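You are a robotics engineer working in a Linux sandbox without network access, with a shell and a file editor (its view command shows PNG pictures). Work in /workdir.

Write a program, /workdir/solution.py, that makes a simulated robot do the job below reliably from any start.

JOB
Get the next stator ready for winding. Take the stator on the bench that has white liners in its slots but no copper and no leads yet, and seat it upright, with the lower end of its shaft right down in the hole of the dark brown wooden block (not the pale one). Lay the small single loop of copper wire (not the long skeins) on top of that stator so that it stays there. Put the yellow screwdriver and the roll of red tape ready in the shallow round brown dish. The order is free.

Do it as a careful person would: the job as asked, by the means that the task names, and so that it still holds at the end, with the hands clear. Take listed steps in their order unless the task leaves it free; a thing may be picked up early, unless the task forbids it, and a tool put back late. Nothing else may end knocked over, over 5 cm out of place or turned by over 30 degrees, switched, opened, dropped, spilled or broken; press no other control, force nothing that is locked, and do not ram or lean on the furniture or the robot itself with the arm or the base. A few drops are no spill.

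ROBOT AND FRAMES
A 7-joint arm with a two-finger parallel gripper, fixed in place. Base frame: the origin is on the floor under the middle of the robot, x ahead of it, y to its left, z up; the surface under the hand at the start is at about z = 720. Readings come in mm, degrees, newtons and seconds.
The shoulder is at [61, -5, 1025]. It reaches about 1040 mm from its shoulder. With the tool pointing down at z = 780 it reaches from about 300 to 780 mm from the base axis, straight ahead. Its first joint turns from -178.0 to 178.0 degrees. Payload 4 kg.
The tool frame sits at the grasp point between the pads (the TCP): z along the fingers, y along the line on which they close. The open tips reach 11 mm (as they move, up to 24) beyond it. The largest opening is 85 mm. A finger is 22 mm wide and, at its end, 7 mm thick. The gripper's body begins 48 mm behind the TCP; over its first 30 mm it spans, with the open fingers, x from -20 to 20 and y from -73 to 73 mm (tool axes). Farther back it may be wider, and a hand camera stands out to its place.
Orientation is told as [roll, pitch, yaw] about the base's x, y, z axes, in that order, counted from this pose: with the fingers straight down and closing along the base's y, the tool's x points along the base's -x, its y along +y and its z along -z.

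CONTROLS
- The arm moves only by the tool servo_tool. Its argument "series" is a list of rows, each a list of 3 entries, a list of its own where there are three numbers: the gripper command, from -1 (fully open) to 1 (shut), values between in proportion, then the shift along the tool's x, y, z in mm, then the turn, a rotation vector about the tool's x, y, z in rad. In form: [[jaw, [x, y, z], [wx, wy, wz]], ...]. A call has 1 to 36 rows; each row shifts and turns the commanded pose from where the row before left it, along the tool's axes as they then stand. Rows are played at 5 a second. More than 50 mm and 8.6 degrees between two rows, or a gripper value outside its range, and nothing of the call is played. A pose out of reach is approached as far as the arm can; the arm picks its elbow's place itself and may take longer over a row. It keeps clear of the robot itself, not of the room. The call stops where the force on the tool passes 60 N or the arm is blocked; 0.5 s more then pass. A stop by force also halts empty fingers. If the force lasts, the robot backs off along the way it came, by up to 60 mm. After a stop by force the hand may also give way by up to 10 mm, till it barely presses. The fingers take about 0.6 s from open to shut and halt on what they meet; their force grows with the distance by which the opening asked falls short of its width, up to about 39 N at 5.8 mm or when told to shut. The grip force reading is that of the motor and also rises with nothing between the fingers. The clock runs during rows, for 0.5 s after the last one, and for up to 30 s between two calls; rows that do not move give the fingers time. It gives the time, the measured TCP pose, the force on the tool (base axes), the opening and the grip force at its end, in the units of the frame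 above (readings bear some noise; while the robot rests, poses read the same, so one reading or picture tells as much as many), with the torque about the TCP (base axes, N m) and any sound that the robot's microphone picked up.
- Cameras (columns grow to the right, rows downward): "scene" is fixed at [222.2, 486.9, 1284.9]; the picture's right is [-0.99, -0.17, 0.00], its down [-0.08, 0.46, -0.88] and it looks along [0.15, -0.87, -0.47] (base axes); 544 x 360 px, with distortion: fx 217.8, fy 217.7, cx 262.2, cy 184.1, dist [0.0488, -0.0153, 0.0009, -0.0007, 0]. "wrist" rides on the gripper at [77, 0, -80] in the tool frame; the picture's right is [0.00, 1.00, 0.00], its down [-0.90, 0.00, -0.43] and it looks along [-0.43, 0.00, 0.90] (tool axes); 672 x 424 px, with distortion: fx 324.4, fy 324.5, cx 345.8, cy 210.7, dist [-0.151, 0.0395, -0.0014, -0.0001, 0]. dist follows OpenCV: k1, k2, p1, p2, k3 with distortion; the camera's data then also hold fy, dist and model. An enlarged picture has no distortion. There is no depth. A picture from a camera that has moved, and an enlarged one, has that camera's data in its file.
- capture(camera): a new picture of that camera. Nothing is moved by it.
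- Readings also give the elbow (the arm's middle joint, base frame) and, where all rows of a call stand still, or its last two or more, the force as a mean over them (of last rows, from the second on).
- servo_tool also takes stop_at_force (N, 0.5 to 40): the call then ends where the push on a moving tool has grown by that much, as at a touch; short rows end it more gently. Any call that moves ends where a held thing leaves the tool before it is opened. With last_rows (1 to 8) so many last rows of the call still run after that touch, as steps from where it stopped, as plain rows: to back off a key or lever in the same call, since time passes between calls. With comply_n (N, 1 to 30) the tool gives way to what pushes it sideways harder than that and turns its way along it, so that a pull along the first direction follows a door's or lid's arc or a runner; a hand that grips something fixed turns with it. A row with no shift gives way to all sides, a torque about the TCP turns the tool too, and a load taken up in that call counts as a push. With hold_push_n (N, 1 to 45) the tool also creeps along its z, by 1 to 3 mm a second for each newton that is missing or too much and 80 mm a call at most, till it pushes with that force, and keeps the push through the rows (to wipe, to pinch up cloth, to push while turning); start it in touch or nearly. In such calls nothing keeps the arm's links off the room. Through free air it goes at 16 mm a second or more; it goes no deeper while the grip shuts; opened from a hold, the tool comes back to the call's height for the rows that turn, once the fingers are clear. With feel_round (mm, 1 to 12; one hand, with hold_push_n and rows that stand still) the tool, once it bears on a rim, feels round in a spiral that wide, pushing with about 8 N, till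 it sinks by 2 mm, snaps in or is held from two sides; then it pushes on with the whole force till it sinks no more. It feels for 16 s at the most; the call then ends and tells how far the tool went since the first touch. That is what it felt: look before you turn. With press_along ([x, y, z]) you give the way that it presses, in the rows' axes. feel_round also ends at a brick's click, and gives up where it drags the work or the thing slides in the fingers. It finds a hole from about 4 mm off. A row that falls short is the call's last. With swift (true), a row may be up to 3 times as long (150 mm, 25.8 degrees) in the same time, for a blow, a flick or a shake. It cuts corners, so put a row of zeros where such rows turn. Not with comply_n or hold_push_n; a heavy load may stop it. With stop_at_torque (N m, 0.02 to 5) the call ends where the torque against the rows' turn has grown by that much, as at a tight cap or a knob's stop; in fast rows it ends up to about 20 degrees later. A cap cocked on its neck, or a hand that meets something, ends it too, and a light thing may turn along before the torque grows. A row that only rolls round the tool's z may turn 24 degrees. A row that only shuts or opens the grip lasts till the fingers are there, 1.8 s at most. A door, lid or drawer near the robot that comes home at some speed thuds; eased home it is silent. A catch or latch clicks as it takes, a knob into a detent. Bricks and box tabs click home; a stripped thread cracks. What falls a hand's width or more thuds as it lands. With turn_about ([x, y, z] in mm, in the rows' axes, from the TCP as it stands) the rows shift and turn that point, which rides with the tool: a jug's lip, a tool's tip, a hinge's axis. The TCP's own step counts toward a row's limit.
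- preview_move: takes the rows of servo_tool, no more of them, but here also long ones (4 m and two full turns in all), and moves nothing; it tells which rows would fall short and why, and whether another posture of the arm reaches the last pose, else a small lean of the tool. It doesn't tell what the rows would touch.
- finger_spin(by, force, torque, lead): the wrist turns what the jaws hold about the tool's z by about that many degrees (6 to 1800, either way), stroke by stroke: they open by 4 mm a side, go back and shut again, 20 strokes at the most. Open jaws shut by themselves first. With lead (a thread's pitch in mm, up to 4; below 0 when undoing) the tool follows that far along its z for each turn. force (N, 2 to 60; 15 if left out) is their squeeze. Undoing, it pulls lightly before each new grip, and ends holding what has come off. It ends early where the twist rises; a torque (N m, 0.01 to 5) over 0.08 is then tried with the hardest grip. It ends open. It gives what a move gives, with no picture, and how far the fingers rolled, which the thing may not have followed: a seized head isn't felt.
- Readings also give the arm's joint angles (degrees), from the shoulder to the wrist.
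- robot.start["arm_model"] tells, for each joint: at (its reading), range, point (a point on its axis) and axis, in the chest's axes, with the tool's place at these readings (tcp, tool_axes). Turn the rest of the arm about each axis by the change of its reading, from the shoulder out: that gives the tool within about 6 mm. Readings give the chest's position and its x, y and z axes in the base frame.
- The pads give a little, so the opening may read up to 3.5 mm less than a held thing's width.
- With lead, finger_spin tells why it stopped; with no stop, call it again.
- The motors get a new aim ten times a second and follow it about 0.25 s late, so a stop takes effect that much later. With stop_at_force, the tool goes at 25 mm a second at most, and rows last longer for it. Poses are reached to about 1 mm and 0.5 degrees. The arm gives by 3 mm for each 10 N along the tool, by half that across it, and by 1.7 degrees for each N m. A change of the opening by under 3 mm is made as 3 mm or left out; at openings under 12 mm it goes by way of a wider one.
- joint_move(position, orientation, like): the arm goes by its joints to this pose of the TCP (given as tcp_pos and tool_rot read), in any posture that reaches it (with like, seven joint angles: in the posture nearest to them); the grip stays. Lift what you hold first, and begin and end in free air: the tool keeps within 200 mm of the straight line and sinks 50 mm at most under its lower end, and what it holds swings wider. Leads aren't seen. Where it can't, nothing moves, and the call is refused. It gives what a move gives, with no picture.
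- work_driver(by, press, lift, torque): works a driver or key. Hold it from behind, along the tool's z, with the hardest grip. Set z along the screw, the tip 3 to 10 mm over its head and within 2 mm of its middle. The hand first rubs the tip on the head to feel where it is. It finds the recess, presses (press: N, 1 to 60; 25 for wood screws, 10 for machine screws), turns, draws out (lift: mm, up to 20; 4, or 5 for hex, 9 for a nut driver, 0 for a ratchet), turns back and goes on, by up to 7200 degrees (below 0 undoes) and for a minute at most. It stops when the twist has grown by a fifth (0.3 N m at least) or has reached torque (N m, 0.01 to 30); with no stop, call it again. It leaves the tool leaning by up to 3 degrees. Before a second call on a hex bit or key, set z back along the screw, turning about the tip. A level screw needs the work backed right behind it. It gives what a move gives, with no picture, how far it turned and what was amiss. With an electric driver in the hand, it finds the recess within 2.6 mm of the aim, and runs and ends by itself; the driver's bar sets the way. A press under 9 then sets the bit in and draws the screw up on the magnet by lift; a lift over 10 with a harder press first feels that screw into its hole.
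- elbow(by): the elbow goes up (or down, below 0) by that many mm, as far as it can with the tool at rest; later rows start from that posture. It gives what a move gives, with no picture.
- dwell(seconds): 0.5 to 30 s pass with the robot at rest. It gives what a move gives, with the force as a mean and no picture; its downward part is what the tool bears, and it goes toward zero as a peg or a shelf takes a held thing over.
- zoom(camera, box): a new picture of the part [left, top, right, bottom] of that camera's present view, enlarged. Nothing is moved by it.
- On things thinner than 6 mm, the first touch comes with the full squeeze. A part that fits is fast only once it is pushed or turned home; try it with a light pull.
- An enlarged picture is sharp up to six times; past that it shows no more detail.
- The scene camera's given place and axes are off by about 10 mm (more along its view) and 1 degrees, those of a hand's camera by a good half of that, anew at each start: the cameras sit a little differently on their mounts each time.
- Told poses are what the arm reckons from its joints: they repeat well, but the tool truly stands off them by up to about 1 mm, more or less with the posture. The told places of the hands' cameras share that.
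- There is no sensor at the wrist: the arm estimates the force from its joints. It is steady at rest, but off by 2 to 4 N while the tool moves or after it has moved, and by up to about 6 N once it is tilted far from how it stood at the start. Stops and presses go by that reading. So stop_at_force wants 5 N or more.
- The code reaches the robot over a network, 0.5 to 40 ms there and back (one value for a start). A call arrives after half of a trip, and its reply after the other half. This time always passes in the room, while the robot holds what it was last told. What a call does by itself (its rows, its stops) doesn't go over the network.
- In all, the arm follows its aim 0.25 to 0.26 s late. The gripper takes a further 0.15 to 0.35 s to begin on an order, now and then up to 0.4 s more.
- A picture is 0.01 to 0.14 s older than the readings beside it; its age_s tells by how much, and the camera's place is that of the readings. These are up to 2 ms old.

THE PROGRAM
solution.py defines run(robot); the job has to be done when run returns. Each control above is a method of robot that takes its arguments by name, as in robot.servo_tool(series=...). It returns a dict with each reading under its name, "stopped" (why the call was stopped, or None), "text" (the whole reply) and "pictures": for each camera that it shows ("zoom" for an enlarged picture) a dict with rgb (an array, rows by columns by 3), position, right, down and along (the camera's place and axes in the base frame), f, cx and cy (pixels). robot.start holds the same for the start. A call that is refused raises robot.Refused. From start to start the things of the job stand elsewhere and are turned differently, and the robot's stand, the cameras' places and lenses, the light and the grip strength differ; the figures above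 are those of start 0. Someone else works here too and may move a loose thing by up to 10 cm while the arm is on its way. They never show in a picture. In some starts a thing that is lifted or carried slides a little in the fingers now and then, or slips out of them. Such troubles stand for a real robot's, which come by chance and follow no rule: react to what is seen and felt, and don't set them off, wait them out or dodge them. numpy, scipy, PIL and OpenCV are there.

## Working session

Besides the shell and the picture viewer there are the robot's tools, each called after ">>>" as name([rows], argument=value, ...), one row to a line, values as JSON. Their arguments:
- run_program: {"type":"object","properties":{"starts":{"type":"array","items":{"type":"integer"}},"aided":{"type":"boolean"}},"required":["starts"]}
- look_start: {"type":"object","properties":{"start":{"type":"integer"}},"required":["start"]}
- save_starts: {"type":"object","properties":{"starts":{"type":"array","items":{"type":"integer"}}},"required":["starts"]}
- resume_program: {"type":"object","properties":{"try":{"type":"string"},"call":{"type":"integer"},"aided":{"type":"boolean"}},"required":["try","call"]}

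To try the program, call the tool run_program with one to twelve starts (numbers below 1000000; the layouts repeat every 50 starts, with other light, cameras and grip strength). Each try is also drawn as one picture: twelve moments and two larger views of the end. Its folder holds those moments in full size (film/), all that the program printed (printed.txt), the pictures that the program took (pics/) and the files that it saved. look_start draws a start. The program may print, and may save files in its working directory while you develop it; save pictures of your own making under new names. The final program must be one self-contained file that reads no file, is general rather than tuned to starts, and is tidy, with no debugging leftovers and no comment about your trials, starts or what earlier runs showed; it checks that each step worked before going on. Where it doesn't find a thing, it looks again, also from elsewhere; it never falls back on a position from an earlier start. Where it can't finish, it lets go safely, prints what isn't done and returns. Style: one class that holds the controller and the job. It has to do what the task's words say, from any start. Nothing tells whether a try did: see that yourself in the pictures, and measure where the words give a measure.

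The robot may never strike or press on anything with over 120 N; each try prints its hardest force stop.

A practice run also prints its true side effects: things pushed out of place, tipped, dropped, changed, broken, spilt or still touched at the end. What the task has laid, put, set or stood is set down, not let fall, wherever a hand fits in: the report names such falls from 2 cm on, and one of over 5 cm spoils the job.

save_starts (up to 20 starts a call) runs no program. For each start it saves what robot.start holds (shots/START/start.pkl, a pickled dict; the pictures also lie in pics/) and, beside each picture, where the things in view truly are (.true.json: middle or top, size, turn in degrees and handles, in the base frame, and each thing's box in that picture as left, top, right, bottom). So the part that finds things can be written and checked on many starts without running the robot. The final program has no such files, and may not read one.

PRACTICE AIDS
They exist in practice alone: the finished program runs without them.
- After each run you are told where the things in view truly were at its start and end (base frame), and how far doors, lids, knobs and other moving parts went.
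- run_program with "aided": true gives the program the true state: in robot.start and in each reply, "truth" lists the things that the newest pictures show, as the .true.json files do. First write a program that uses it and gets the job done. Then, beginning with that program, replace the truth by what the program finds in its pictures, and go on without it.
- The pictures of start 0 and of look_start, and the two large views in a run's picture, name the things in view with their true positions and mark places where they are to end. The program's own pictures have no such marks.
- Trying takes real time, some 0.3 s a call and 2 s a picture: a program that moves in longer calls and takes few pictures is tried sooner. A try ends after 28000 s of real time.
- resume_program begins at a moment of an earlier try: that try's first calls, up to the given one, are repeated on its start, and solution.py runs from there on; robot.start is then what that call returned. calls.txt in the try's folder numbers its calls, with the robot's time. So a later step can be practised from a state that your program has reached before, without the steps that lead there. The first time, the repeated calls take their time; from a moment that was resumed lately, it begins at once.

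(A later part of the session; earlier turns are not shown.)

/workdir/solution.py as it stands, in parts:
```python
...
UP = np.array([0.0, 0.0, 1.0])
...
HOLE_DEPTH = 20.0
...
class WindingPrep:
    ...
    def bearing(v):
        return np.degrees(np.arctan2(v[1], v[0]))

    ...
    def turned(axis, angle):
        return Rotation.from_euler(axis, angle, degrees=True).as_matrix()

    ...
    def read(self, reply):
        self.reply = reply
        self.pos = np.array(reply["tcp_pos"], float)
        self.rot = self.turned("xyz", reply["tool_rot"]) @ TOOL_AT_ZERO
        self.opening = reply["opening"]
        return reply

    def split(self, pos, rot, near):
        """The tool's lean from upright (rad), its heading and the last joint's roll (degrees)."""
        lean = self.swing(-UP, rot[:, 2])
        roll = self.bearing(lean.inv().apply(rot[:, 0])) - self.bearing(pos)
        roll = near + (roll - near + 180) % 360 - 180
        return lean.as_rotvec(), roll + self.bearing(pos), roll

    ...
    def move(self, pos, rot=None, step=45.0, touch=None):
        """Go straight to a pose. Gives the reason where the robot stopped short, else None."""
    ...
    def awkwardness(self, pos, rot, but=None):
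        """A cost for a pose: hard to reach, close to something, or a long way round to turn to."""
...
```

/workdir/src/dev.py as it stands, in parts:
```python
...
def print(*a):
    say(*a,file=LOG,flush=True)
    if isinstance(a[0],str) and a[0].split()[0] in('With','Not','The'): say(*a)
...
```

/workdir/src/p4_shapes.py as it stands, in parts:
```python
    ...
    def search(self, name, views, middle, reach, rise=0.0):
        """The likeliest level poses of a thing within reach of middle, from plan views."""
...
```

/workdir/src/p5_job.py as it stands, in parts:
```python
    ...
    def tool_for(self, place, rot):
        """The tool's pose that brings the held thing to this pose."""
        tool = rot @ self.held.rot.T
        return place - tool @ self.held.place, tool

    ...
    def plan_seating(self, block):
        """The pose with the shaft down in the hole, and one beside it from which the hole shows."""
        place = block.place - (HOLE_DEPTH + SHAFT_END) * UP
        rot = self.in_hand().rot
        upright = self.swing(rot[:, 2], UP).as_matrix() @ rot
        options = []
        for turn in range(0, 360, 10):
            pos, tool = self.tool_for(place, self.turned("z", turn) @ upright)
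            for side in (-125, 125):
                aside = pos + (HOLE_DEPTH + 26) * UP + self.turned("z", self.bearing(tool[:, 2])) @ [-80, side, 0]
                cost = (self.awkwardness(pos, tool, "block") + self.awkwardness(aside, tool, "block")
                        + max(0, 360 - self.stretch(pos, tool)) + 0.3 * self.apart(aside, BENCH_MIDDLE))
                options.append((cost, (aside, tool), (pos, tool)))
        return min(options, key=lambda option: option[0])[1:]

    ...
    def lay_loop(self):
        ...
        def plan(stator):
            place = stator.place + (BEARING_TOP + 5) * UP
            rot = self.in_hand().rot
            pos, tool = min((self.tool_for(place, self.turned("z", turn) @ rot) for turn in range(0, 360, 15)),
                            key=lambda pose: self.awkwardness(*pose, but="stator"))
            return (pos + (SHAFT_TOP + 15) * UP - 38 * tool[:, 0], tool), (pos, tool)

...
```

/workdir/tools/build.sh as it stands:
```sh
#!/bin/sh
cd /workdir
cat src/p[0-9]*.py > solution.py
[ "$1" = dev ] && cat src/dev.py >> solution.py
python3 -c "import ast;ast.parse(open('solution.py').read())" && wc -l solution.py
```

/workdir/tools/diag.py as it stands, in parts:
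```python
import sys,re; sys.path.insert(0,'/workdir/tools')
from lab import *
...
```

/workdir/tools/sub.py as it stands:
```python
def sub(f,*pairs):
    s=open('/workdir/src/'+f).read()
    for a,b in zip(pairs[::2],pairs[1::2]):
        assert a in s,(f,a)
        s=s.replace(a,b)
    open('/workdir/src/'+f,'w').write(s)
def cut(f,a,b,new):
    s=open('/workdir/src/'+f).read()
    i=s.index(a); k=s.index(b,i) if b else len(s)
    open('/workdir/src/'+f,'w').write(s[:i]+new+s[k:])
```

>>> run_program(starts=[60,61,62,63,64,65], aided=true)

```text
start 60: the program ran to its end; ended at 236 s after 119 calls; force stops 0; side effects: none; picture: runs/024_start60/film.png
truly, at the start (base frame, mm): taped screwdriver middle [706.0, -168.0, 729.0], turned 21.0 degrees; ceiling fan cover middle [356.0, -192.0, 740.0], turned 116.0 degrees; insulating tape middle [265.0, -523.0, 729.0], turned 13.0 degrees; lined stator middle [909.0, 33.0, 776.0], turned -81.0 degrees; dark varnishing stand bore top [430.0, 80.0, 744.0], turned -90.0 degrees; small copper coil middle [714.0, -34.0, 723.0]
truly, at the end (base frame, mm): taped screwdriver middle [385.0, -203.0, 751.0], turned 16.0 degrees; ceiling fan cover middle [356.0, -192.0, 740.0], turned 116.0 degrees; insulating tape middle [368.0, -147.0, 736.0], turned 14.0 degrees; lined stator middle [431.0, 79.0, 802.0], turned 38.0 degrees; dark varnishing stand bore top [430.0, 80.0, 744.0], turned -90.0 degrees; small copper coil middle [434.0, 79.0, 794.0]; stator bearing middle [431.0, 79.0, 799.0], turned to -0.8 degrees (shut 0.0, open 360.0); dark varnishing stand middle [430.0, 80.0, 742.0], turned -90.0 degrees; tool drawer middle [410.0, -101.0, 586.0], slid to 0.0 (shut 0.0, open 320.0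); woven sack middle [757.0, -93.0, 721.0], its own corners [[539.0, 195.0, 721.0], [558.0, -380.0, 722.0], [982.0, -398.0, 721.0], [995.0, 215.0, 721.0]], 100% lying open; stator lead middle [831.0, -36.0, 810.0]; flowered oilcloth middle [761.0, -107.0, 720.0], its own corners [[550.0, 185.0, 720.0], [566.0, -407.0, 720.0], [978.0, -413.0, 720.0], [985.0, 193.0, 720.0]], 100% lying open; stator lead middle [837.0, -31.0, 808.0]
truly, parts that move: pliers handle turns from 0 (shut) to 32 (open) degrees: -0 at the start, -0 to -0 on the way, 0 at the end; stator bearing turns from 0 (shut) to 360 (open) degrees: 0 at the start, -0.8 to 0 on the way, -0.8 at the end; tape drawer slides from 0 (shut) to 320 (open) mm: 0 at the start, 0 to 0 on the way, 0 at the end; tool drawer slides from 0 (shut) to 320 (open) mm: 0 at the start, 0 to 0 on the way, 0 at the end
The job is done.

start 61: the program ran to its end; ended at 248 s after 126 calls; force stops 0; side effects: none; picture: runs/024_start61/film.png
truly, at the start (base frame, mm): taped screwdriver middle [706.0, -118.0, 729.0], turned 21.0 degrees; ceiling fan cover middle [315.0, -225.0, 740.0], turned -60.0 degrees; insulating tape middle [505.0, -465.0, 729.0], turned -101.0 degrees; lined stator middle [909.0, 83.0, 776.0], turned -81.0 degrees; dark varnishing stand bore top [430.0, 130.0, 744.0], turned -90.0 degrees; small copper coil middle [714.0, 16.0, 723.0]; dark varnishing stand middle [430.0, 130.0, 742.0], turned -90.0 degrees
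truly, at the end (base frame, mm): taped screwdriver middle [341.0, -234.0, 752.0], turned 11.0 degrees; ceiling fan cover middle [315.0, -225.0, 740.0], turned -60.0 degrees; insulating tape middle [326.0, -181.0, 736.0], turned -102.0 degrees; lined stator middle [430.0, 130.0, 802.0], turned 40.0 degrees; dark varnishing stand bore top [430.0, 130.0, 744.0], turned -90.0 degrees; small copper coil middle [433.0, 131.0, 795.0]; stator bearing middle [430.0, 130.0, 799.0], turned to -0.0 degrees (shut 0.0, open 360.0); dark varnishing stand middle [430.0, 130.0, 742.0], turned -90.0 degrees; tool drawer middle [410.0, -51.0, 586.0], slid to 0.0 (shut 0.0, open 320.0); woven sack middle [757.0, -43.0, 721.0], its own corners [[539.0, 246.0, 721.0], [558.0, -330.0, 722.0], [982.0, -348.0, 721.0], [995.0, 266.0, 721.0]], 100% lying open; stator lead middle [831.0, 14.0, 810.0]; stator lead middle [837.0, 19.0, 808.0]; flowered oilcloth middle [761.0, -57.0, 720.0], its own corners [[550.0, 235.0, 720.0], [566.0, -357.0, 720.0], [978.0, -363.0, 720.0], [985.0, 244.0, 720.0]], 100% lying open
truly, parts that move: pliers handle turns from 0 (shut) to 32 (open) degrees: -0 at the start, -0 to -0 on the way, 0 at the end; stator bearing turns from 0 (shut) to 360 (open) degrees: 0 at the start, 0 to 0 on the way, -0 at the end; tape drawer slides from 0 (shut) to 320 (open) mm: 0 at the start, 0 to 0 on the way, 0 at the end; tool drawer slides from 0 (shut) to 320 (open) mm: 0 at the start, 0 to 0 on the way, 0 at the end
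The job is done.

start 62: the program ran to its end; ended at 237 s after 118 calls; force stops 0; side effects: none; picture: runs/024_start62/film.png
truly, at the start (base frame, mm): taped screwdriver middle [706.0, -168.0, 729.0], turned 21.0 degrees; ceiling fan cover middle [331.0, -193.0, 740.0], turned -60.0 degrees; insulating tape middle [325.0, -388.0, 729.0], turned -160.0 degrees; lined stator middle [909.0, 34.0, 776.0], turned -81.0 degrees; dark varnishing stand bore top [430.0, 80.0, 744.0], turned -90.0 degrees; small copper coil middle [714.0, -33.0, 723.0]
truly, at the end (base frame, mm): taped screwdriver middle [303.0, -184.0, 751.0], turned -165.0 degrees; ceiling fan cover middle [331.0, -193.0, 740.0], turned -60.0 degrees; insulating tape middle [320.0, -239.0, 736.0], turned -155.0 degrees; lined stator middle [430.0, 80.0, 802.0], turned 38.0 degrees; dark varnishing stand bore top [430.0, 80.0, 744.0], turned -90.0 degrees; small copper coil middle [434.0, 80.0, 794.0]; stator bearing middle [430.0, 80.0, 799.0], turned to 1.0 degrees (shut 0.0, open 360.0); dark varnishing stand middle [430.0, 80.0, 742.0], turned -90.0 degrees; tool drawer middle [410.0, -101.0, 586.0], slid to 0.0 (shut 0.0, open 320.0); woven sack middle [756.0, -93.0, 721.0], its own corners [[538.0, 196.0, 721.0], [558.0, -380.0, 722.0], [982.0, -396.0, 721.0], [995.0, 212.0, 721.0]], 100% lying open; stator lead middle [831.0, -35.0, 810.0]; flowered oilcloth middle [761.0, -107.0, 720.0], its own corners [[549.0, 186.0, 720.0], [566.0, -407.0, 720.0], [979.0, -411.0, 720.0], [985.0, 190.0, 720.0]], 100% lying open; stator lead middle [837.0, -31.0, 808.0]
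truly, parts that move: pliers handle turns from 0 (shut) to 32 (open) degrees: -0 at the start, -0 to -0 on the way, 0 at the end; stator bearing turns from 0 (shut) to 360 (open) degrees: 0 at the start, 0 to 1 on the way, 1 at the end; tape drawer slides from 0 (shut) to 320 (open) mm: 0 at the start, 0 to 0 on the way, 0 at the end; tool drawer slides from 0 (shut) to 320 (open) mm: 0 at the start, 0 to 0 on the way, 0 at the end
The job is done.

start 63: the program ran to its end; ended at 241 s after 118 calls; force stops 0; side effects: none; picture: runs/024_start63/film.png
truly, at the start (base frame, mm): taped screwdriver middle [706.0, -118.0, 729.0], turned 21.0 degrees; ceiling fan cover middle [322.0, -83.0, 740.0], turned -34.0 degrees; insulating tape middle [249.0, -290.0, 729.0], turned 147.0 degrees; lined stator middle [909.0, 83.0, 776.0], turned -81.0 degrees; dark varnishing stand bore top [430.0, 130.0, 744.0], turned -90.0 degrees; small copper coil middle [714.0, 16.0, 723.0]; dark varnishing stand middle [430.0, 130.0, 742.0], turned -90.0 degrees
truly, at the end (base frame, mm): taped screwdriver middle [294.0, -84.0, 751.0], turned -154.0 degrees; ceiling fan cover middle [322.0, -83.0, 740.0], turned -34.0 degrees; insulating tape middle [321.0, -129.0, 736.0], turned 163.0 degrees; lined stator middle [431.0, 130.0, 802.0], turned 40.0 degrees; small copper coil middle [433.0, 134.0, 791.0]; stator bearing middle [431.0, 130.0, 799.0], turned to 0.2 degrees (shut 0.0, open 360.0); dark varnishing stand middle [430.0, 130.0, 742.0], turned -90.0 degrees; tool drawer middle [410.0, -51.0, 586.0], slid to 0.0 (shut 0.0, open 320.0); woven sack middle [757.0, -43.0, 721.0], its own corners [[538.0, 246.0, 721.0], [558.0, -330.0,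 722.0], [982.0, -348.0, 721.0], [995.0, 266.0, 721.0]], 100% lying open; flowered oilcloth middle [761.0, -57.0, 720.0], its own corners [[549.0, 236.0, 720.0], [566.0, -357.0, 720.0], [978.0, -363.0, 720.0], [985.0, 244.0, 720.0]], 100% lying open
truly, parts that move: pliers handle turns from 0 (shut) to 32 (open) degrees: -0 at the start, -0 to -0 on the way, 0 at the end; stator bearing turns from 0 (shut) to 360 (open) degrees: 0 at the start, 0 to 0.2 on the way, 0.2 at the end; tape drawer slides from 0 (shut) to 320 (open) mm: 0 at the start, 0 to 0 on the way, 0 at the end; tool drawer slides from 0 (shut) to 320 (open) mm: 0 at the start, 0 to 0 on the way, 0 at the end
The job is done.

start 64: the program ran to its end; ended at 233 s after 118 calls; force stops 0; side effects: none; picture: runs/024_start64/film.png
truly, at the start (base frame, mm): taped screwdriver middle [706.0, -168.0, 729.0], turned 21.0 degrees; ceiling fan cover middle [327.0, -163.0, 740.0], turned 4.0 degrees; insulating tape middle [284.0, -496.0, 729.0], turned -36.0 degrees; lined stator middle [909.0, 33.0, 776.0], turned -81.0 degrees; dark varnishing stand bore top [430.0, 80.0, 744.0], turned -90.0 degrees; small copper coil middle [714.0, -34.0, 723.0]; dark varnishing stand middle [430.0, 80.0, 742.0], turned -90.0 degrees; stator lead middle [827.0, -63.0, 825.0]
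truly, at the end (base frame, mm): taped screwdriver middle [353.0, -163.0, 751.0], turned 27.0 degrees; ceiling fan cover middle [327.0, -163.0, 740.0], turned 4.0 degrees; insulating tape middle [338.0, -118.0, 736.0], turned -36.0 degrees; lined stator middle [431.0, 80.0, 802.0], turned 39.0 degrees; small copper coil middle [433.0, 82.0, 794.0]; stator bearing middle [431.0, 80.0, 799.0], turned to -0.1 degrees (shut 0.0, open 360.0); dark varnishing stand middle [430.0, 80.0, 742.0], turned -90.0 degrees; tool drawer middle [410.0, -101.0, 586.0], slid to 0.0 (shut 0.0, open 320.0); woven sack middle [757.0, -93.0, 721.0], its own corners [[538.0, 196.0, 721.0], [558.0, -380.0, 722.0], [982.0, -397.0, 721.0], [995.0, 215.0, 721.0]], 100% lying open; stator lead middle [831.0, -36.0, 810.0]; stator lead middle [837.0, -31.0, 808.0]; flowered oilcloth middle [761.0, -107.0, 720.0], its own corners [[549.0, 186.0, 720.0], [566.0, -407.0, 720.0], [978.0, -412.0, 720.0], [985.0, 192.0, 720.0]], 100% lying open
truly, parts that move: pliers handle turns from 0 (shut) to 32 (open) degrees: -0 at the start, -0 to -0 on the way, 0 at the end; stator bearing turns from 0 (shut) to 360 (open) degrees: 0 at the start, -0.1 to 0 on the way, -0.1 at the end; tape drawer slides from 0 (shut) to 320 (open) mm: 0 at the start, 0 to 0 on the way, 0 at the end; tool drawer slides from 0 (shut) to 320 (open) mm: 0 at the start, 0 to 0 on the way, 0 at the end
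The job is done.

start 65: the program ran to its end; ended at 235 s after 115 calls; force stops 0; side effects: none; picture: runs/024_start65/film.png
truly, at the start (base frame, mm): taped screwdriver middle [706.0, -68.0, 729.0], turned 21.0 degrees; ceiling fan cover middle [360.0, -6.0, 740.0], turned -83.0 degrees; insulating tape middle [471.0, -292.0, 729.0], turned 156.0 degrees; lined stator middle [909.0, 133.0, 776.0], turned -81.0 degrees; dark varnishing stand bore top [430.0, 180.0, 744.0], turned -90.0 degrees; small copper coil middle [714.0, 66.0, 723.0]; dark varnishing stand middle [430.0, 180.0, 742.0], turned -90.0 degrees
truly, at the end (base frame, mm): taped screwdriver middle [335.0, 3.0, 751.0], turned 140.0 degrees; ceiling fan cover middle [360.0, -6.0, 740.0], turned -83.0 degrees; insulating tape middle [372.0, 34.0, 733.0], turned 154.0 degrees; lined stator middle [431.0, 180.0, 802.0], turned 44.0 degrees; small copper coil middle [435.0, 181.0, 791.0]; stator bearing middle [431.0, 180.0, 799.0], turned to -0.2 degrees (shut 0.0, open 360.0); dark varnishing stand middle [430.0, 180.0, 742.0], turned -90.0 degrees; tool drawer middle [410.0, -1.0, 586.0], slid to 0.0 (shut 0.0, open 320.0); woven sack middle [757.0, 6.0, 721.0], its own corners [[541.0, 296.0, 721.0], [558.0, -280.0, 722.0], [982.0, -297.0, 721.0], [995.0, 312.0, 721.0]], 100% lying open; flowered oilcloth middle [761.0, -7.0, 720.0], its own corners [[550.0, 285.0, 720.0], [566.0, -307.0, 720.0], [978.0, -312.0, 720.0], [985.0, 290.0, 720.0]], 100% lying open
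truly, parts that move: pliers handle turns from 0 (shut) to 32 (open) degrees: -0 at the start, -0 to -0 on the way, 0 at the end; stator bearing turns from 0 (shut) to 360 (open) degrees: 0 at the start, -0.2 to 0 on the way, -0.2 at the end; tape drawer slides from 0 (shut) to 320 (open) mm: 0 at the start, 0 to 0 on the way, 0 at the end; tool drawer slides from 0 (shut) to 320 (open) mm: 0 at the start, 0 to 0 on the way, 0 at the end
The job is done.
```

```bash
cd /workdir; tools/sm 024 | sed 's/H tape[^;]*;//g; s/H screwdriver[^;]*;//g; s/H loop[^;]*;//g; s/C loop True[^;]*;//g'
```

```text
== 024_start60
L 1.6;L 1.8;H stator m [0.5 1.1 -0.2] t [-0.4 -0.3 0.2] e0.46;H stator m [1.3 -1.4 2.5] t [-1.4 4.8 0.9] e0.45;H stator m [-0.3 0 -0.1] t [-0.1 0.2 -0.2] e0.35;L 1.5;L 1.4;H below e0.60 p0.34;The job is done.;
== 024_start61
L 1.7;L 5.7;H stator m [0.3 0.5 0.2] t [0.3 -1 0.1] e0.47;H stator m [0.2 -0.7 0.9] t [-0.3 0.6 0.1] e0.41;H stator m [0 0.1 0] t [0.2 0 -0.2] e0.30;L 1.7;L 0.4;H below e0.54 p0.18;The job is done.;
== 024_start62
L 2.7;L 3.6;H stator m [4.9 1.3 10] t [-0.8 16.4 0.7] e0.57;H stator m [3.5 -0.3 4.6] t [-0.2 8.9 0.1] e0.59;H stator m [-0.1 -0.2 -1.1] t [0.1 -0.7 -0.1] e0.47;L 1.4;L 1.1;H below e0.57 p0.37;The job is done.;
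== 024_start63
L 1.6;L 0.5;H stator m [1.9 0.7 11.8] t [1.7 15 -1.2] e0.54;H stator m [2.3 -0.5 4.1] t [-0.6 5.9 0.6] e0.57;H stator m [-0.4 -0.5 -0.3] t [-0.1 -0.6 -0.2] e0.43;L 1.2;L 1.4;H below e0.54 p0.18;The job is done.;
== 024_start64
L 1.3;L -0.6;H stator m [0.5 -0.2 -0.1] t [-0.3 -0.6 0.1] e0.42;H stator m [2.9 1.1 6.7] t [-1.1 10.5 0.1] e0.48;H stator m [0.1 0.2 0.1] t [0.2 0.3 -0.2] e0.36;L 1.3;L 1.2;H below e0.57 p0.31;The job is done.;
== 024_start65
L 0.8;L 1.0;H stator m [1 0.9 1.5] t [3.3 2.1 -2.5] e0.41;H stator m [0.8 -0.3 0.1] t [0.4 0.4 0.5] e0.37;H stator m [-0.2 -0 -0.2] t [-0.2 0 -0] e0.28;L 0.3;L 2.1;H below e0.58 p0.26;The job is done.;
```

View /workdir/runs/024_start65/film.png

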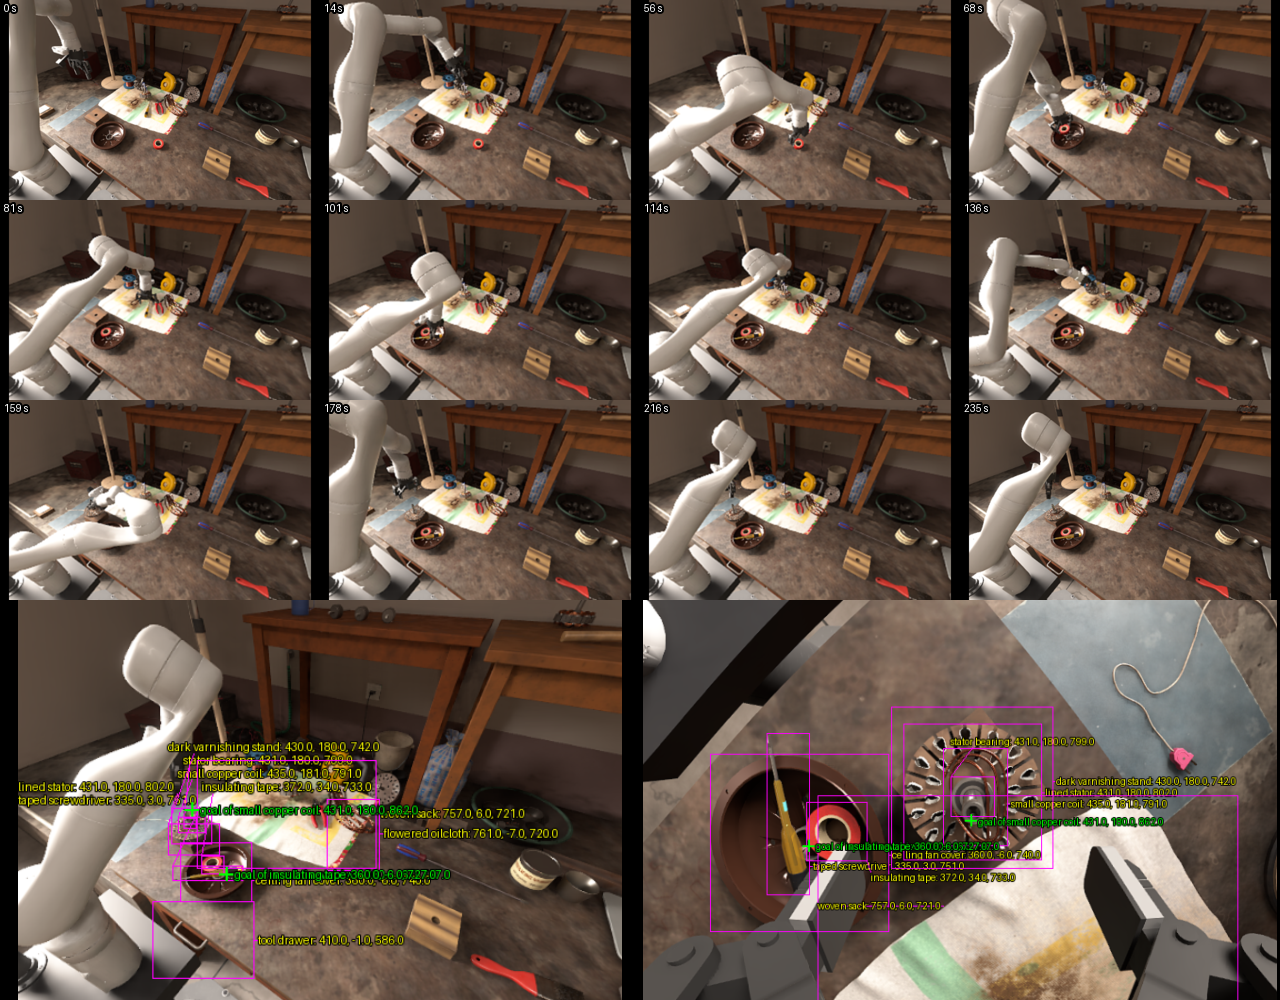

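>>> run_program(starts=[66,67,68,69,70,71], aided=true)

```text
start 66: the program ran to its end; ended at 253 s after 124 calls; force stops 0; side effects: none; picture: runs/025_start66/film.png
truly, at the start (base frame, mm): taped screwdriver middle [706.0, -168.0, 729.0], turned 21.0 degrees; ceiling fan cover middle [359.0, -205.0, 740.0], turned 108.0 degrees; insulating tape middle [435.0, -499.0, 729.0], turned -62.0 degrees; lined stator middle [909.0, 33.0, 776.0], turned -81.0 degrees; dark varnishing stand bore top [430.0, 80.0, 744.0], turned -90.0 degrees; small copper coil middle [714.0, -34.0, 723.0]; pliers handle middle [756.0, -221.0, 730.0], turned to -0.0 degrees (shut 0.0, open 32.0); dark varnishing stand middle [430.0, 80.0, 742.0], turned -90.0 degrees; stator lead middle [827.0, -63.0, 825.0]; pliers middle [775.0, -236.0, 730.0], turned 38.0 degrees; flowered oilcloth middle [761.0, -107.0, 720.0], its own corners [[549.0, 186.0, 720.0], [566.0, -407.0, 720.0], [978.0, -413.0, 720.0], [985.0, 194.0, 720.0]], 100% lying open; woven sack middle [757.0, -93.0, 721.0], its own corners [[537.0, 196.0, 721.0], [558.0, -381.0, 722.0], [982.0, -398.0, 721.0], [995.0, 216.0, 721.0]], 100% lying open; stator lead middle [831.0, -36.0, 810.0]; stator lead middle [837.0, -31.0, 808.0]; half-wound stator middle [820.0, -68.0, 778.0], turned -91.0 degrees
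truly, at the end (base frame, mm): taped screwdriver middle [385.0, -216.0, 751.0], turned 15.0 degrees; ceiling fan cover middle [359.0, -205.0, 740.0], turned 108.0 degrees; insulating tape middle [372.0, -160.0, 736.0], turned -61.0 degrees; lined stator middle [431.0, 80.0, 802.0], turned 39.0 degrees; dark varnishing stand bore top [430.0, 80.0, 744.0], turned -90.0 degrees; small copper coil middle [434.0, 82.0, 797.0]; stator bearing middle [431.0, 80.0, 799.0], turned to 0.1 degrees (shut 0.0, open 360.0); dark varnishing stand middle [430.0, 80.0, 742.0], turned -90.0 degrees; tool drawer middle [410.0, -101.0, 586.0], slid to 0.0 (shut 0.0, open 320.0); woven sack middle [757.0, -93.0, 721.0], its own corners [[540.0, 196.0, 721.0], [558.0, -380.0, 722.0], [982.0, -398.0, 721.0], [995.0, 216.0, 721.0]], 100% lying open; stator lead middle [827.0, -63.0, 825.0]; stator lead middle [831.0, -36.0, 810.0]; stator lead middle [837.0, -31.0, 808.0]; flowered oilcloth middle [761.0, -107.0, 720.0], its own corners [[550.0, 185.0, 720.0], [566.0, -407.0, 720.0], [978.0, -413.0, 720.0], [985.0, 194.0, 720.0]], 100% lying open
truly, parts that move: pliers handle turns from 0 (shut) to 32 (open) degrees: -0 at the start, -0 to -0 on the way, 0 at the end; stator bearing turns from 0 (shut) to 360 (open) degrees: 0 at the start, 0 to 0.1 on the way, 0.1 at the end; tape drawer slides from 0 (shut) to 320 (open) mm: 0 at the start, 0 to 0 on the way, 0 at the end; tool drawer slides from 0 (shut) to 320 (open) mm: 0 at the start, 0 to 0 on the way, 0 at the end
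The job is done.

start 67: the program ran to its end; ended at 238 s after 121 calls; force stops 0; side effects: none; picture: runs/025_start67/film.png
truly, at the start (base frame, mm): taped screwdriver middle [706.0, -168.0, 729.0], turned 21.0 degrees; ceiling fan cover middle [364.0, -249.0, 740.0], turned 16.0 degrees; insulating tape middle [355.0, -531.0, 729.0], turned -32.0 degrees; lined stator middle [909.0, 33.0, 776.0], turned -81.0 degrees; dark varnishing stand bore top [430.0, 80.0, 744.0], turned -90.0 degrees; small copper coil middle [714.0, -34.0, 723.0]
truly, at the end (base frame, mm): taped screwdriver middle [394.0, -254.0, 751.0], turned -44.0 degrees; ceiling fan cover middle [364.0, -249.0, 740.0], turned 16.0 degrees; insulating tape middle [354.0, -287.0, 733.0], turned -33.0 degrees; lined stator middle [430.0, 80.0, 802.0], turned 40.0 degrees; small copper coil middle [434.0, 83.0, 791.0]; stator bearing middle [430.0, 80.0, 799.0], turned to 0.3 degrees (shut 0.0, open 360.0); dark varnishing stand middle [430.0, 80.0, 742.0], turned -90.0 degrees; tool drawer middle [410.0, -101.0, 586.0], slid to 0.0 (shut 0.0, open 320.0); woven sack middle [757.0, -93.0, 721.0], its own corners [[540.0, 196.0, 721.0], [558.0, -380.0, 722.0], [982.0, -397.0, 721.0], [995.0, 214.0, 721.0]], 100% lying open; stator lead middle [831.0, -36.0, 810.0]; flowered oilcloth middle [761.0, -107.0, 720.0], its own corners [[550.0, 185.0, 720.0], [566.0, -407.0, 720.0], [978.0, -412.0, 720.0], [985.0, 191.0, 720.0]], 100% lying open; stator lead middle [837.0, -31.0, 808.0]
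truly, parts that move: pliers handle turns from 0 (shut) to 32 (open) degrees: -0 at the start, -0 to -0 on the way, 0 at the end; stator bearing turns from 0 (shut) to 360 (open) degrees: 0 at the start, 0 to 0.3 on the way, 0.3 at the end; tape drawer slides from 0 (shut) to 320 (open) mm: 0 at the start, 0 to 0 on the way, 0 at the end; tool drawer slides from 0 (shut) to 320 (open) mm: 0 at the start, 0 to 0 on the way, 0 at the end
The job is done.

start 68: the program ran to its end; ended at 243 s after 118 calls; force stops 0; side effects: none; picture: runs/025_start68/film.png
truly, at the start (base frame, mm): taped screwdriver middle [706.0, -168.0, 729.0], turned 21.0 degrees; ceiling fan cover middle [314.0, -293.0, 740.0], turned 82.0 degrees; insulating tape middle [544.0, -470.0, 729.0], turned -180.0 degrees; lined stator middle [909.0, 34.0, 776.0], turned -81.0 degrees; dark varnishing stand bore top [430.0, 80.0, 744.0], turned -90.0 degrees; small copper coil middle [714.0, -33.0, 723.0]; dark varnishing stand middle [430.0, 80.0, 742.0], turned -90.0 degrees
truly, at the end (base frame, mm): taped screwdriver middle [342.0, -299.0, 751.0], turned 11.0 degrees; ceiling fan cover middle [314.0, -293.0, 740.0], turned 82.0 degrees; insulating tape middle [326.0, -249.0, 736.0], turned 179.0 degrees; lined stator middle [432.0, 79.0, 802.0], turned 39.0 degrees; small copper coil middle [436.0, 82.0, 791.0]; stator bearing middle [432.0, 79.0, 799.0], turned to -0.3 degrees (shut 0.0, open 360.0); dark varnishing stand middle [430.0, 80.0, 742.0], turned -90.0 degrees; tool drawer middle [410.0, -101.0, 586.0], slid to 0.0 (shut 0.0, open 320.0); woven sack middle [757.0, -93.0, 721.0], its own corners [[541.0, 195.0, 721.0], [558.0, -380.0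, 722.0], [982.0, -398.0, 721.0], [995.0, 216.0, 721.0]], 100% lying open; flowered oilcloth middle [762.0, -107.0, 720.0], its own corners [[550.0, 185.0, 720.0], [566.0, -407.0, 720.0], [978.0, -413.0, 720.0], [985.0, 194.0, 720.0]], 100% lying open
truly, parts that move: pliers handle turns from 0 (shut) to 32 (open) degrees: -0 at the start, -0 to -0 on the way, 0 at the end; stator bearing turns from 0 (shut) to 360 (open) degrees: 0 at the start, -0.3 to 0 on the way, -0.3 at the end; tape drawer slides from 0 (shut) to 320 (open) mm: 0 at the start, 0 to 0 on the way, 0 at the end; tool drawer slides from 0 (shut) to 320 (open) mm: 0 at the start, 0 to 0 on the way, 0 at the end
The job is done.

start 69: the program ran to its end; ended at 240 s after 120 calls; force stops 0; side effects: none; picture: runs/025_start69/film.png
truly, at the start (base frame, mm): taped screwdriver middle [706.0, -168.0, 729.0], turned 21.0 degrees; ceiling fan cover middle [379.0, -99.0, 740.0], turned 87.0 degrees; insulating tape middle [377.0, -523.0, 729.0], turned 97.0 degrees; lined stator middle [909.0, 33.0, 776.0], turned -81.0 degrees; dark varnishing stand bore top [430.0, 80.0, 744.0], turned -90.0 degrees; small copper coil middle [714.0, -34.0, 723.0]; dark varnishing stand middle [430.0, 80.0, 742.0], turned -90.0 degrees
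truly, at the end (base frame, mm): taped screwdriver middle [350.0, -95.0, 751.0], turned -150.0 degrees; ceiling fan cover middle [379.0, -99.0, 740.0], turned 87.0 degrees; insulating tape middle [367.0, -146.0, 737.0], turned 97.0 degrees; lined stator middle [431.0, 79.0, 802.0], turned 38.0 degrees; small copper coil middle [434.0, 80.0, 791.0]; stator bearing middle [431.0, 79.0, 799.0], turned to -0.7 degrees (shut 0.0, open 360.0); dark varnishing stand middle [430.0, 80.0, 742.0], turned -90.0 degrees; tool drawer middle [410.0, -101.0, 586.0], slid to 0.0 (shut 0.0, open 320.0); woven sack middle [757.0, -94.0, 721.0], its own corners [[541.0, 195.0, 721.0], [558.0, -380.0, 722.0], [982.0, -397.0, 721.0], [995.0, 214.0, 721.0]], 100% lying open; flowered oilcloth middle [761.0, -107.0, 720.0], its own corners [[550.0, 185.0, 720.0], [566.0, -407.0, 720.0], [978.0, -413.0, 720.0], [985.0, 192.0, 720.0]], 100% lying open
truly, parts that move: pliers handle turns from 0 (shut) to 32 (open) degrees: -0 at the start, -0 to -0 on the way, 0 at the end; stator bearing turns from 0 (shut) to 360 (open) degrees: 0 at the start, -0.7 to 0 on the way, -0.7 at the end; tape drawer slides from 0 (shut) to 320 (open) mm: 0 at the start, 0 to 0 on the way, 0 at the end; tool drawer slides from 0 (shut) to 320 (open) mm: 0 at the start, 0 to 0 on the way, 0 at the end
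The job is done.

start 70: the program ran to its end; ended at 239 s after 119 calls; force stops 0; side effects: none; picture: runs/025_start70/film.png
truly, at the start (base frame, mm): taped screwdriver middle [706.0, -168.0, 729.0], turned 21.0 degrees; ceiling fan cover middle [368.0, -195.0, 740.0], turned 150.0 degrees; insulating tape middle [520.0, -484.0, 729.0], turned -118.0 degrees; lined stator middle [909.0, 34.0, 776.0], turned -81.0 degrees; dark varnishing stand bore top [430.0, 80.0, 744.0], turned -90.0 degrees; small copper coil middle [714.0, -33.0, 723.0]; pliers handle middle [756.0, -221.0, 730.0], turned to -0.0 degrees (shut 0.0, open 32.0); pliers middle [775.0, -236.0, 730.0], turned 38.0 degrees
truly, at the end (base frame, mm): taped screwdriver middle [340.0, -189.0, 751.0], turned -165.0 degrees; ceiling fan cover middle [368.0, -195.0, 740.0], turned 150.0 degrees; insulating tape middle [357.0, -241.0, 736.0], turned -119.0 degrees; lined stator middle [431.0, 80.0, 802.0], turned 37.0 degrees; dark varnishing stand bore top [430.0, 80.0, 744.0], turned -90.0 degrees; small copper coil middle [435.0, 81.0, 791.0]; stator bearing middle [431.0, 80.0, 799.0], turned to 0.0 degrees (shut 0.0, open 360.0); dark varnishing stand middle [430.0, 80.0, 742.0], turned -90.0 degrees; tool drawer middle [410.0, -101.0, 586.0], slid to 0.0 (shut 0.0, open 320.0); woven sack middle [757.0, -93.0, 721.0], its own corners [[540.0, 196.0, 721.0], [558.0, -380.0, 722.0], [982.0, -397.0, 721.0], [995.0, 216.0, 721.0]], 100% lying open; stator lead middle [831.0, -35.0, 810.0]; stator lead middle [837.0, -31.0, 808.0]; flowered oilcloth middle [761.0, -107.0, 720.0], its own corners [[550.0, 185.0, 720.0], [566.0, -407.0, 720.0], [978.0, -413.0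, 720.0], [985.0, 194.0, 720.0]], 100% lying open
truly, parts that move: pliers handle turns from 0 (shut) to 32 (open) degrees: -0 at the start, -0 to -0 on the way, 0 at the end; stator bearing turns from 0 (shut) to 360 (open) degrees: 0 at the start, 0 to 0 on the way, 0 at the end; tape drawer slides from 0 (shut) to 320 (open) mm: 0 at the start, 0 to 0 on the way, 0 at the end; tool drawer slides from 0 (shut) to 320 (open) mm: 0 at the start, 0 to 0 on the way, 0 at the end
The job is done.

start 71: the program ran to its end; ended at 231 s after 117 calls; force stops 0; side effects: none; picture: runs/025_start71/film.png
truly, at the start (base frame, mm): taped screwdriver middle [706.0, -168.0, 729.0], turned 21.0 degrees; ceiling fan cover middle [360.0, -130.0, 740.0], turned -161.0 degrees; insulating tape middle [402.0, -341.0, 729.0], turned 140.0 degrees; lined stator middle [909.0, 34.0, 776.0], turned -81.0 degrees; dark varnishing stand bore top [430.0, 80.0, 744.0], turned -90.0 degrees; small copper coil middle [714.0, -33.0, 723.0]; dark varnishing stand middle [430.0, 80.0, 742.0], turned -90.0 degrees
truly, at the end (base frame, mm): taped screwdriver middle [332.0, -116.0, 751.0], turned 121.0 degrees; ceiling fan cover middle [360.0, -130.0, 740.0], turned -160.0 degrees; insulating tape middle [373.0, -85.0, 737.0], turned 142.0 degrees; lined stator middle [431.0, 81.0, 802.0], turned 39.0 degrees; dark varnishing stand bore top [430.0, 80.0, 744.0], turned -90.0 degrees; small copper coil middle [433.0, 83.0, 794.0]; stator bearing middle [431.0, 81.0, 799.0], turned to -0.3 degrees (shut 0.0, open 360.0); dark varnishing stand middle [430.0, 80.0, 742.0], turned -90.0 degrees; tool drawer middle [410.0, -101.0, 586.0], slid to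 0.0 (shut 0.0, open 320.0); woven sack middle [757.0, -93.0, 721.0], its own corners [[540.0, 196.0, 721.0], [558.0, -380.0, 722.0], [982.0, -397.0, 721.0], [995.0, 215.0, 721.0]], 100% lying open; flowered oilcloth middle [761.0, -107.0, 720.0], its own corners [[550.0, 186.0, 720.0], [566.0, -407.0, 720.0], [978.0, -412.0, 720.0], [985.0, 192.0, 720.0]], 100% lying open
truly, parts that move: pliers handle turns from 0 (shut) to 32 (open) degrees: -0 at the start, -0 to -0 on the way, 0 at the end; stator bearing turns from 0 (shut) to 360 (open) degrees: 0 at the start, -0.3 to 0.1 on the way, -0.3 at the end; tape drawer slides from 0 (shut) to 320 (open) mm: 0 at the start, 0 to 0 on the way, 0 at the end; tool drawer slides from 0 (shut) to 320 (open) mm: 0 at the start, 0 to 0 on the way, 0 at the end
The job is done.
```

```bash
cd /workdir; tools/sm 025 | sed 's/H tape[^;]*;//g; s/H screwdriver[^;]*;//g; s/H loop[^;]*;//g; s/C loop True[^;]*;//g; s/H stator[^;]*;//g'; python3 - <<'E'
import re,glob,numpy as np,collections
D=collections.defaultdict(list)
for r in sorted(glob.glob('/workdir/runs/02[2-5]*/log.txt')):
    st='survey'; lab=''
    for l in open(r):
        if l.startswith('CAL'): st='run'
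        m=re.search(r'LOOK \d+ (\w+)',l)
        if m: lab=m[1]
        m=re.match(r'NOTE (\w+) .*p([\d.]+) e([\d.]+)',l)
        if m: D[m[1],st if st=='survey' else lab].append((float(m[2]),float(m[3])))
        m=re.match(r'NOTE (\w+) False',l)
        if m: D[m[1],'FALSE '+st].append((0,0))
        m=re.match(r'HOLD (\w+) .* e([\d.]+)$',l)
        if m and '/022' not in r: D[m[1],'hold'].append((0,float(m[2])))
for k in sorted(D):
    a=np.array(D[k]); print(k,len(a),'p',np.sort(a[:,0])[:2],'e',np.sort(a[:,1])[:3],np.median(a[:,1]))
E
```

```text
== 025_start66
L 3.9;L -1.0;L 5.8;L 0.9;L 0.5;H below e0.51 p0.22;The job is done.;
== 025_start67
L 7.5;L -0.8;L 1.5;L 0.8;H below e0.52 p0.23;The job is done.;
== 025_start68
L 3.9;L 0.9;L 1.1;L 1.4;H below e0.56 p0.24;The job is done.;
== 025_start69
L 3.2;L 1.9;L 0.9;L 1.9;H below e0.56 p0.27;The job is done.;
== 025_start70
L 4.3;L 0.1;L 0.6;L 1.1;H below e0.56 p0.29;The job is done.;
== 025_start71
L 4.6;L 8.8;L 2.3;L 1.1;H below e0.57 p0.25;The job is done.;
('block', 'hover') 25 p [0.75 0.77] e [0.59 0.59 0.6 ] 0.62
('block', 'survey') 24 p [0.62 0.79] e [0.68 0.68 0.69] 0.725
('dish', 'hover') 48 p [0.55 0.56] e [0.52 0.53 0.58] 0.695
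('dish', 'overlook') 99 p [0.64 0.64] e [0.49 0.57 0.58] 0.76
('dish', 'survey') 24 p [0.7  0.74] e [0.37 0.39 0.4 ] 0.535
('loop', 'hold') 36 p [0. 0.] e [0.5  0.51 0.52] 0.59
('loop', 'hover') 24 p [0.77 0.79] e [0.69 0.7  0.71] 0.73
('loop', 'survey') 24 p [0.77 0.78] e [0.55 0.62 0.63] 0.68
('screwdriver', 'hold') 18 p [0. 0.] e [0.38 0.4  0.4 ] 0.47
('screwdriver', 'hover') 24 p [0.67 0.67] e [0.45 0.49 0.5 ] 0.59
('screwdriver', 'overlook') 48 p [0.53 0.56] e [0.34 0.41 0.42] 0.575
('screwdriver', 'survey') 24 p [0.81 0.83] e [0.45 0.48 0.49] 0.53
('stator', 'hold') 56 p [0. 0.] e [0.26 0.28 0.29] 0.45
('stator', 'hover') 48 p [0.71 0.73] e [0.59 0.59 0.6 ] 0.64
('stator', 'overlook') 120 p [0.74 0.76] e [0.45 0.46 0.47] 0.58
('stator', 'survey') 24 p [0.91 0.91] e [0.41 0.43 0.44] 0.52
('tape', 'FALSE run') 3 p [0 0] e [0 0 0] 0.0
('tape', 'hold') 18 p [0. 0.] e [0.65 0.65 0.7 ] 0.73
('tape', 'hover') 28 p [0.87 0.88] e [0.68 0.7  0.74] 0.75
('tape', 'overlook') 51 p [0.91 0.91] e [0.56 0.65 0.77] 0.81
('tape', 'survey') 24 p [0.66 0.8 ] e [0.44 0.48 0.52] 0.595
```

```bash
cd /workdir; tools/build.sh; awk 'length>110{print FILENAME": "FNR": "length}' solution.py; python3 -m pyflakes solution.py 2>&1 | head; python3 -m pycodestyle --max-line-length=112 solution.py 2>&1 | head; grep -n -i "start\b\|trial\|debug\|truth\|open(" solution.py | head -30; python3 - <<'E'
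import re
s=open('/workdir/solution.py').read()
for n in re.findall(r'def (\w+)',s):
    if len(re.findall(r'\b'+n+r'\b',s))<2: print('unused',n)
for n in re.findall(r'^([A-Z_, ]+) =',s,re.M):
    for k in n.split(', '):
        if len(re.findall(r'\b'+k+r'\b',s))<2: print('unused',k)
print([i for i,m in enumerate(s.split('\n')) if m=='' and s.split('\n')[i-1]==''])
E
```

```text
1024 solution.py
solution.py: 886: 114
solution.py: 940: 111
python3.13: No module named pyflakes
python3.13: No module named pycodestyle
39:        self.read(robot.start)
40:        lens, arm = robot.start["pictures"]["wrist"], robot.start["arm_model"]
43:        self.shoulder = np.array(arm["point"][1]) + robot.start["chest position"]
117:    def line(self, start, end, step=45.0, turn=7.0):
119:        lean0, heading0, roll = self.split(*start, self.reply["joint angles"][6])
122:        count = int(np.ceil(max(np.linalg.norm(end[0] - start[0]) / step, angle / turn, 1)))
123:        return [(start[0] + share * (end[0] - start[0]),
392:    def strip(start, end, sides, z=0.0, count=8):
393:        return np.array([[x, y, z] for x in np.linspace(start, end, count) for y in sides], float)
862:        start = self.pos[2]
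871:        self.held.source = np.r_[self.pos[:2], start], self.rot
872:        self.go(np.r_[self.pos[:2], start + 35], step=10)
unused __init__
unused run
[31, 318, 1021]
```

```bash
cd /workdir; python3 - <<'E'
import sys; sys.path.insert(0,'/workdir/tools')
from sub import *
sub('p5_job.py','''            for side in (-125, 125):
                aside = pos + (HOLE_DEPTH + 26) * UP + self.turned("z", self.bearing(tool[:, 2])) @ [-80, side, 0]
''','''            facing = self.turned("z", self.bearing(tool[:, 2]))
            for side in (-125, 125):
                aside = pos + facing @ [-80, side, HOLE_DEPTH + 26]
''','''            pos, tool = min((self.tool_for(place, self.turned("z", turn) @ rot) for turn in range(0, 360, 15)),
                            key=lambda pose: self.awkwardness(*pose, but="stator"))
''','''            poses = [self.tool_for(place, self.turned("z", turn) @ rot) for turn in range(0, 360, 15)]
            pos, tool = min(poses, key=lambda pose: self.awkwardness(*pose, but="stator"))
''')
s=open('src/p2_camera.py').read().rstrip('\n')+'\n'; open('src/p2_camera.py','w').write(s)
E
tools/build.sh; sed -n 312,322p solution.py; sed -n 160,166p solution.py | cut -c1-80; grep -n -B2 "# -----" solution.py | grep -v "# ---" | grep -v '^--' | awk 'NR%2==0' | head -20; sed -n '/def draw_stator_out/,/def squeeze_loop/p;/def lay_loop/,/# ---/p' solution.py
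```

```text
1024 solution.py
                                  error, loss="soft_l1", f_scale=limit / 4).x
        misses(error)
        self.mount_error = error
        for view in views:
            self.mask_fingers(view)
        return keep.sum()

    # ------------------------------------------------------------------ colours

    @staticmethod
    def log_colour(view):
        if min(joints[1], joints[5] + 20) < -10 or np.abs(joints[0:5:2]).max() >
            self.move(np.r_[self.pos[:2], max(self.pos[2], BENCH + 200)])
            self.move(REST)
            self.read(self.robot.joint_move(position=REST.tolist(), orientation=

    # ------------------------------------------------------------------ reach a

52-
100-
164-
210-                self.go(*pose, step)
318-
370-
493-
595-
690-
800-
955-
    def draw_stator_out(self):
        """Far out the arm can't bear the whole stator, so it rises as it is drawn in.

        The disc is steered between its neighbours; it may pass between the spool's flanges.
        """
        def room(points):
            return np.minimum(self.gaps(points, but="spool"), self.gaps(points) + 20).min()

        start = self.pos[2]
        for count in range(16):
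            disc = self.in_hand().place
            if np.hypot(*disc[:2]) < 780 and self.gaps(disc[None])[0] > 85:
                break
            ways = {turn: self.level(self.bearing(-disc) + turn) for turn in range(-75, 76, 3)}
            turn = max(ways, key=lambda t: min(room(disc + np.outer([20, 40, 60], ways[t])), 90) - abs(t) / 8)
            self.move(self.pos + 20 * ways[turn] + (2 if count else 5) * UP, step=7)
            self.check_hold()
        self.held.source = np.r_[self.pos[:2], start], self.rot
        self.go(np.r_[self.pos[:2], start + 35], step=10)
        self.check_hold(self.look())
        if -self.held.place @ self.held.rot[:, 2] > SHAFT_TOP - 8:
            raise RuntimeError("the stator has slid to the end of its shaft")

    def plan_seating(self, block):
        """The pose with the shaft down in the hole, and one beside it from which the hole shows."""
        place = block.place - (HOLE_DEPTH + SHAFT_END) * UP
        rot = self.in_hand().rot
        upright = self.swing(rot[:, 2], UP).as_matrix() @ rot
        options = []
        for turn in range(0, 360, 10):
            pos, tool = self.tool_for(place, self.turned("z", turn) @ upright)
            facing = self.turned("z", self.bearing(tool[:, 2]))
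            for side in (-125, 125):
                aside = pos + facing @ [-80, side, HOLE_DEPTH + 26]
                cost = (self.awkwardness(pos, tool, "block") + self.awkwardness(aside, tool, "block")
                        + max(0, 360 - self.stretch(pos, tool)) + 0.3 * self.apart(aside, BENCH_MIDDLE))
                options.append((cost, (aside, tool), (pos, tool)))
        return min(options, key=lambda option: option[0])[1:]

    def seat_stator(self):
        if "block" not in self.things:
            self.locate("block")
        self.locate("stator")
        self.grip(50)
        pose = self.hover("stator", self.plan_stator_grip)
        self.close_in("stator", pose, opening=38, width=15, shape="gripped stator")
        self.draw_stator_out()
        for _ in range(4):
            pos, rot = self.hover("block", self.plan_seating)
            self.go(pos + (HOLE_DEPTH + 20) * UP, rot, step=25)
            self.check_hold(self.look())
            rot = self.in_hand().rot
            pose = self.tool_for(self.things["block"].place - (HOLE_DEPTH + SHAFT_END) * UP,
                                 self.swing(rot[:, 2], UP).as_matrix() @ rot)
            if abs(self.lower(*pose, clear=HOLE_DEPTH + 6, past=9)) < 5:
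                return self.release(30, 40 * UP - 50 * self.rot[:, 2])
            self.go(pose[0] + (HOLE_DEPTH + 26) * UP, step=10)
        raise RuntimeError("the shaft doesn't go into the hole")

    def squeeze_loop(self):
    def lay_loop(self):
        """Squeeze the loop from outside, so that it stays level, and lower it over the shaft."""
        def plan(stator):
            place = stator.place + (BEARING_TOP + 5) * UP
            rot = self.in_hand().rot
            poses = [self.tool_for(place, self.turned("z", turn) @ rot) for turn in range(0, 360, 15)]
            pos, tool = min(poses, key=lambda pose: self.awkwardness(*pose, but="stator"))
            return (pos + (SHAFT_TOP + 15) * UP - 38 * tool[:, 0], tool), (pos, tool)

        if not self.in_place("stator"):
            raise RuntimeError("the loop has to wait for the stator")
        self.squeeze_loop()
        pos, rot = self.hover("stator", plan)
        self.go(pos + SHAFT_TOP * UP, rot, step=15)
        short = self.lower(pos, rot, clear=SHAFT_TOP - BEARING_TOP + 5, past=0)
        below = self.fit("stator", [self.look()], self.things["stator"], [5, 5, 3, 2, 2, 0, 5], 600)
        if short > 8 or below.edges < 0.25:
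            self.go(self.pos + 70 * UP, step=10)
            raise RuntimeError("the loop doesn't go down over the shaft")
        self.release(28, 75 * UP)

    # ------------------------------------------------------------------ the whole job
```

```bash
cd /workdir; python3 - <<'E'
import sys; sys.path.insert(0,'/workdir/tools')
from sub import *
sub('p5_job.py','''            self.move(self.pos + 20 * ways[turn] + (2 if count else 5) * UP, step=7)
''','''            if self.move(self.pos + 20 * ways[turn] + (2 if count else 5) * UP, step=7):
                raise RuntimeError("the stator doesn't come along")
''')
s=open('src/p2_camera.py').read()
if not s.startswith('\n'): open('src/p2_camera.py','w').write('\n'+s)
E
grep -h "servo" runs/02[0-5]*/log.txt | grep -v "force on the tool changed" | grep -o "\] [a-z].*" | grep -v "^\] op" | cut -c1-90 | sort | uniq -c; tools/build.sh; grep -n -B1 "# -----" solution.py | grep -v "# ---" | grep -v '^--' | tr '\n' ' '
```

```text
1026 solution.py
52- 100- 164- 211- 319- 371- 494- 596- 691- 801- 957- 
```

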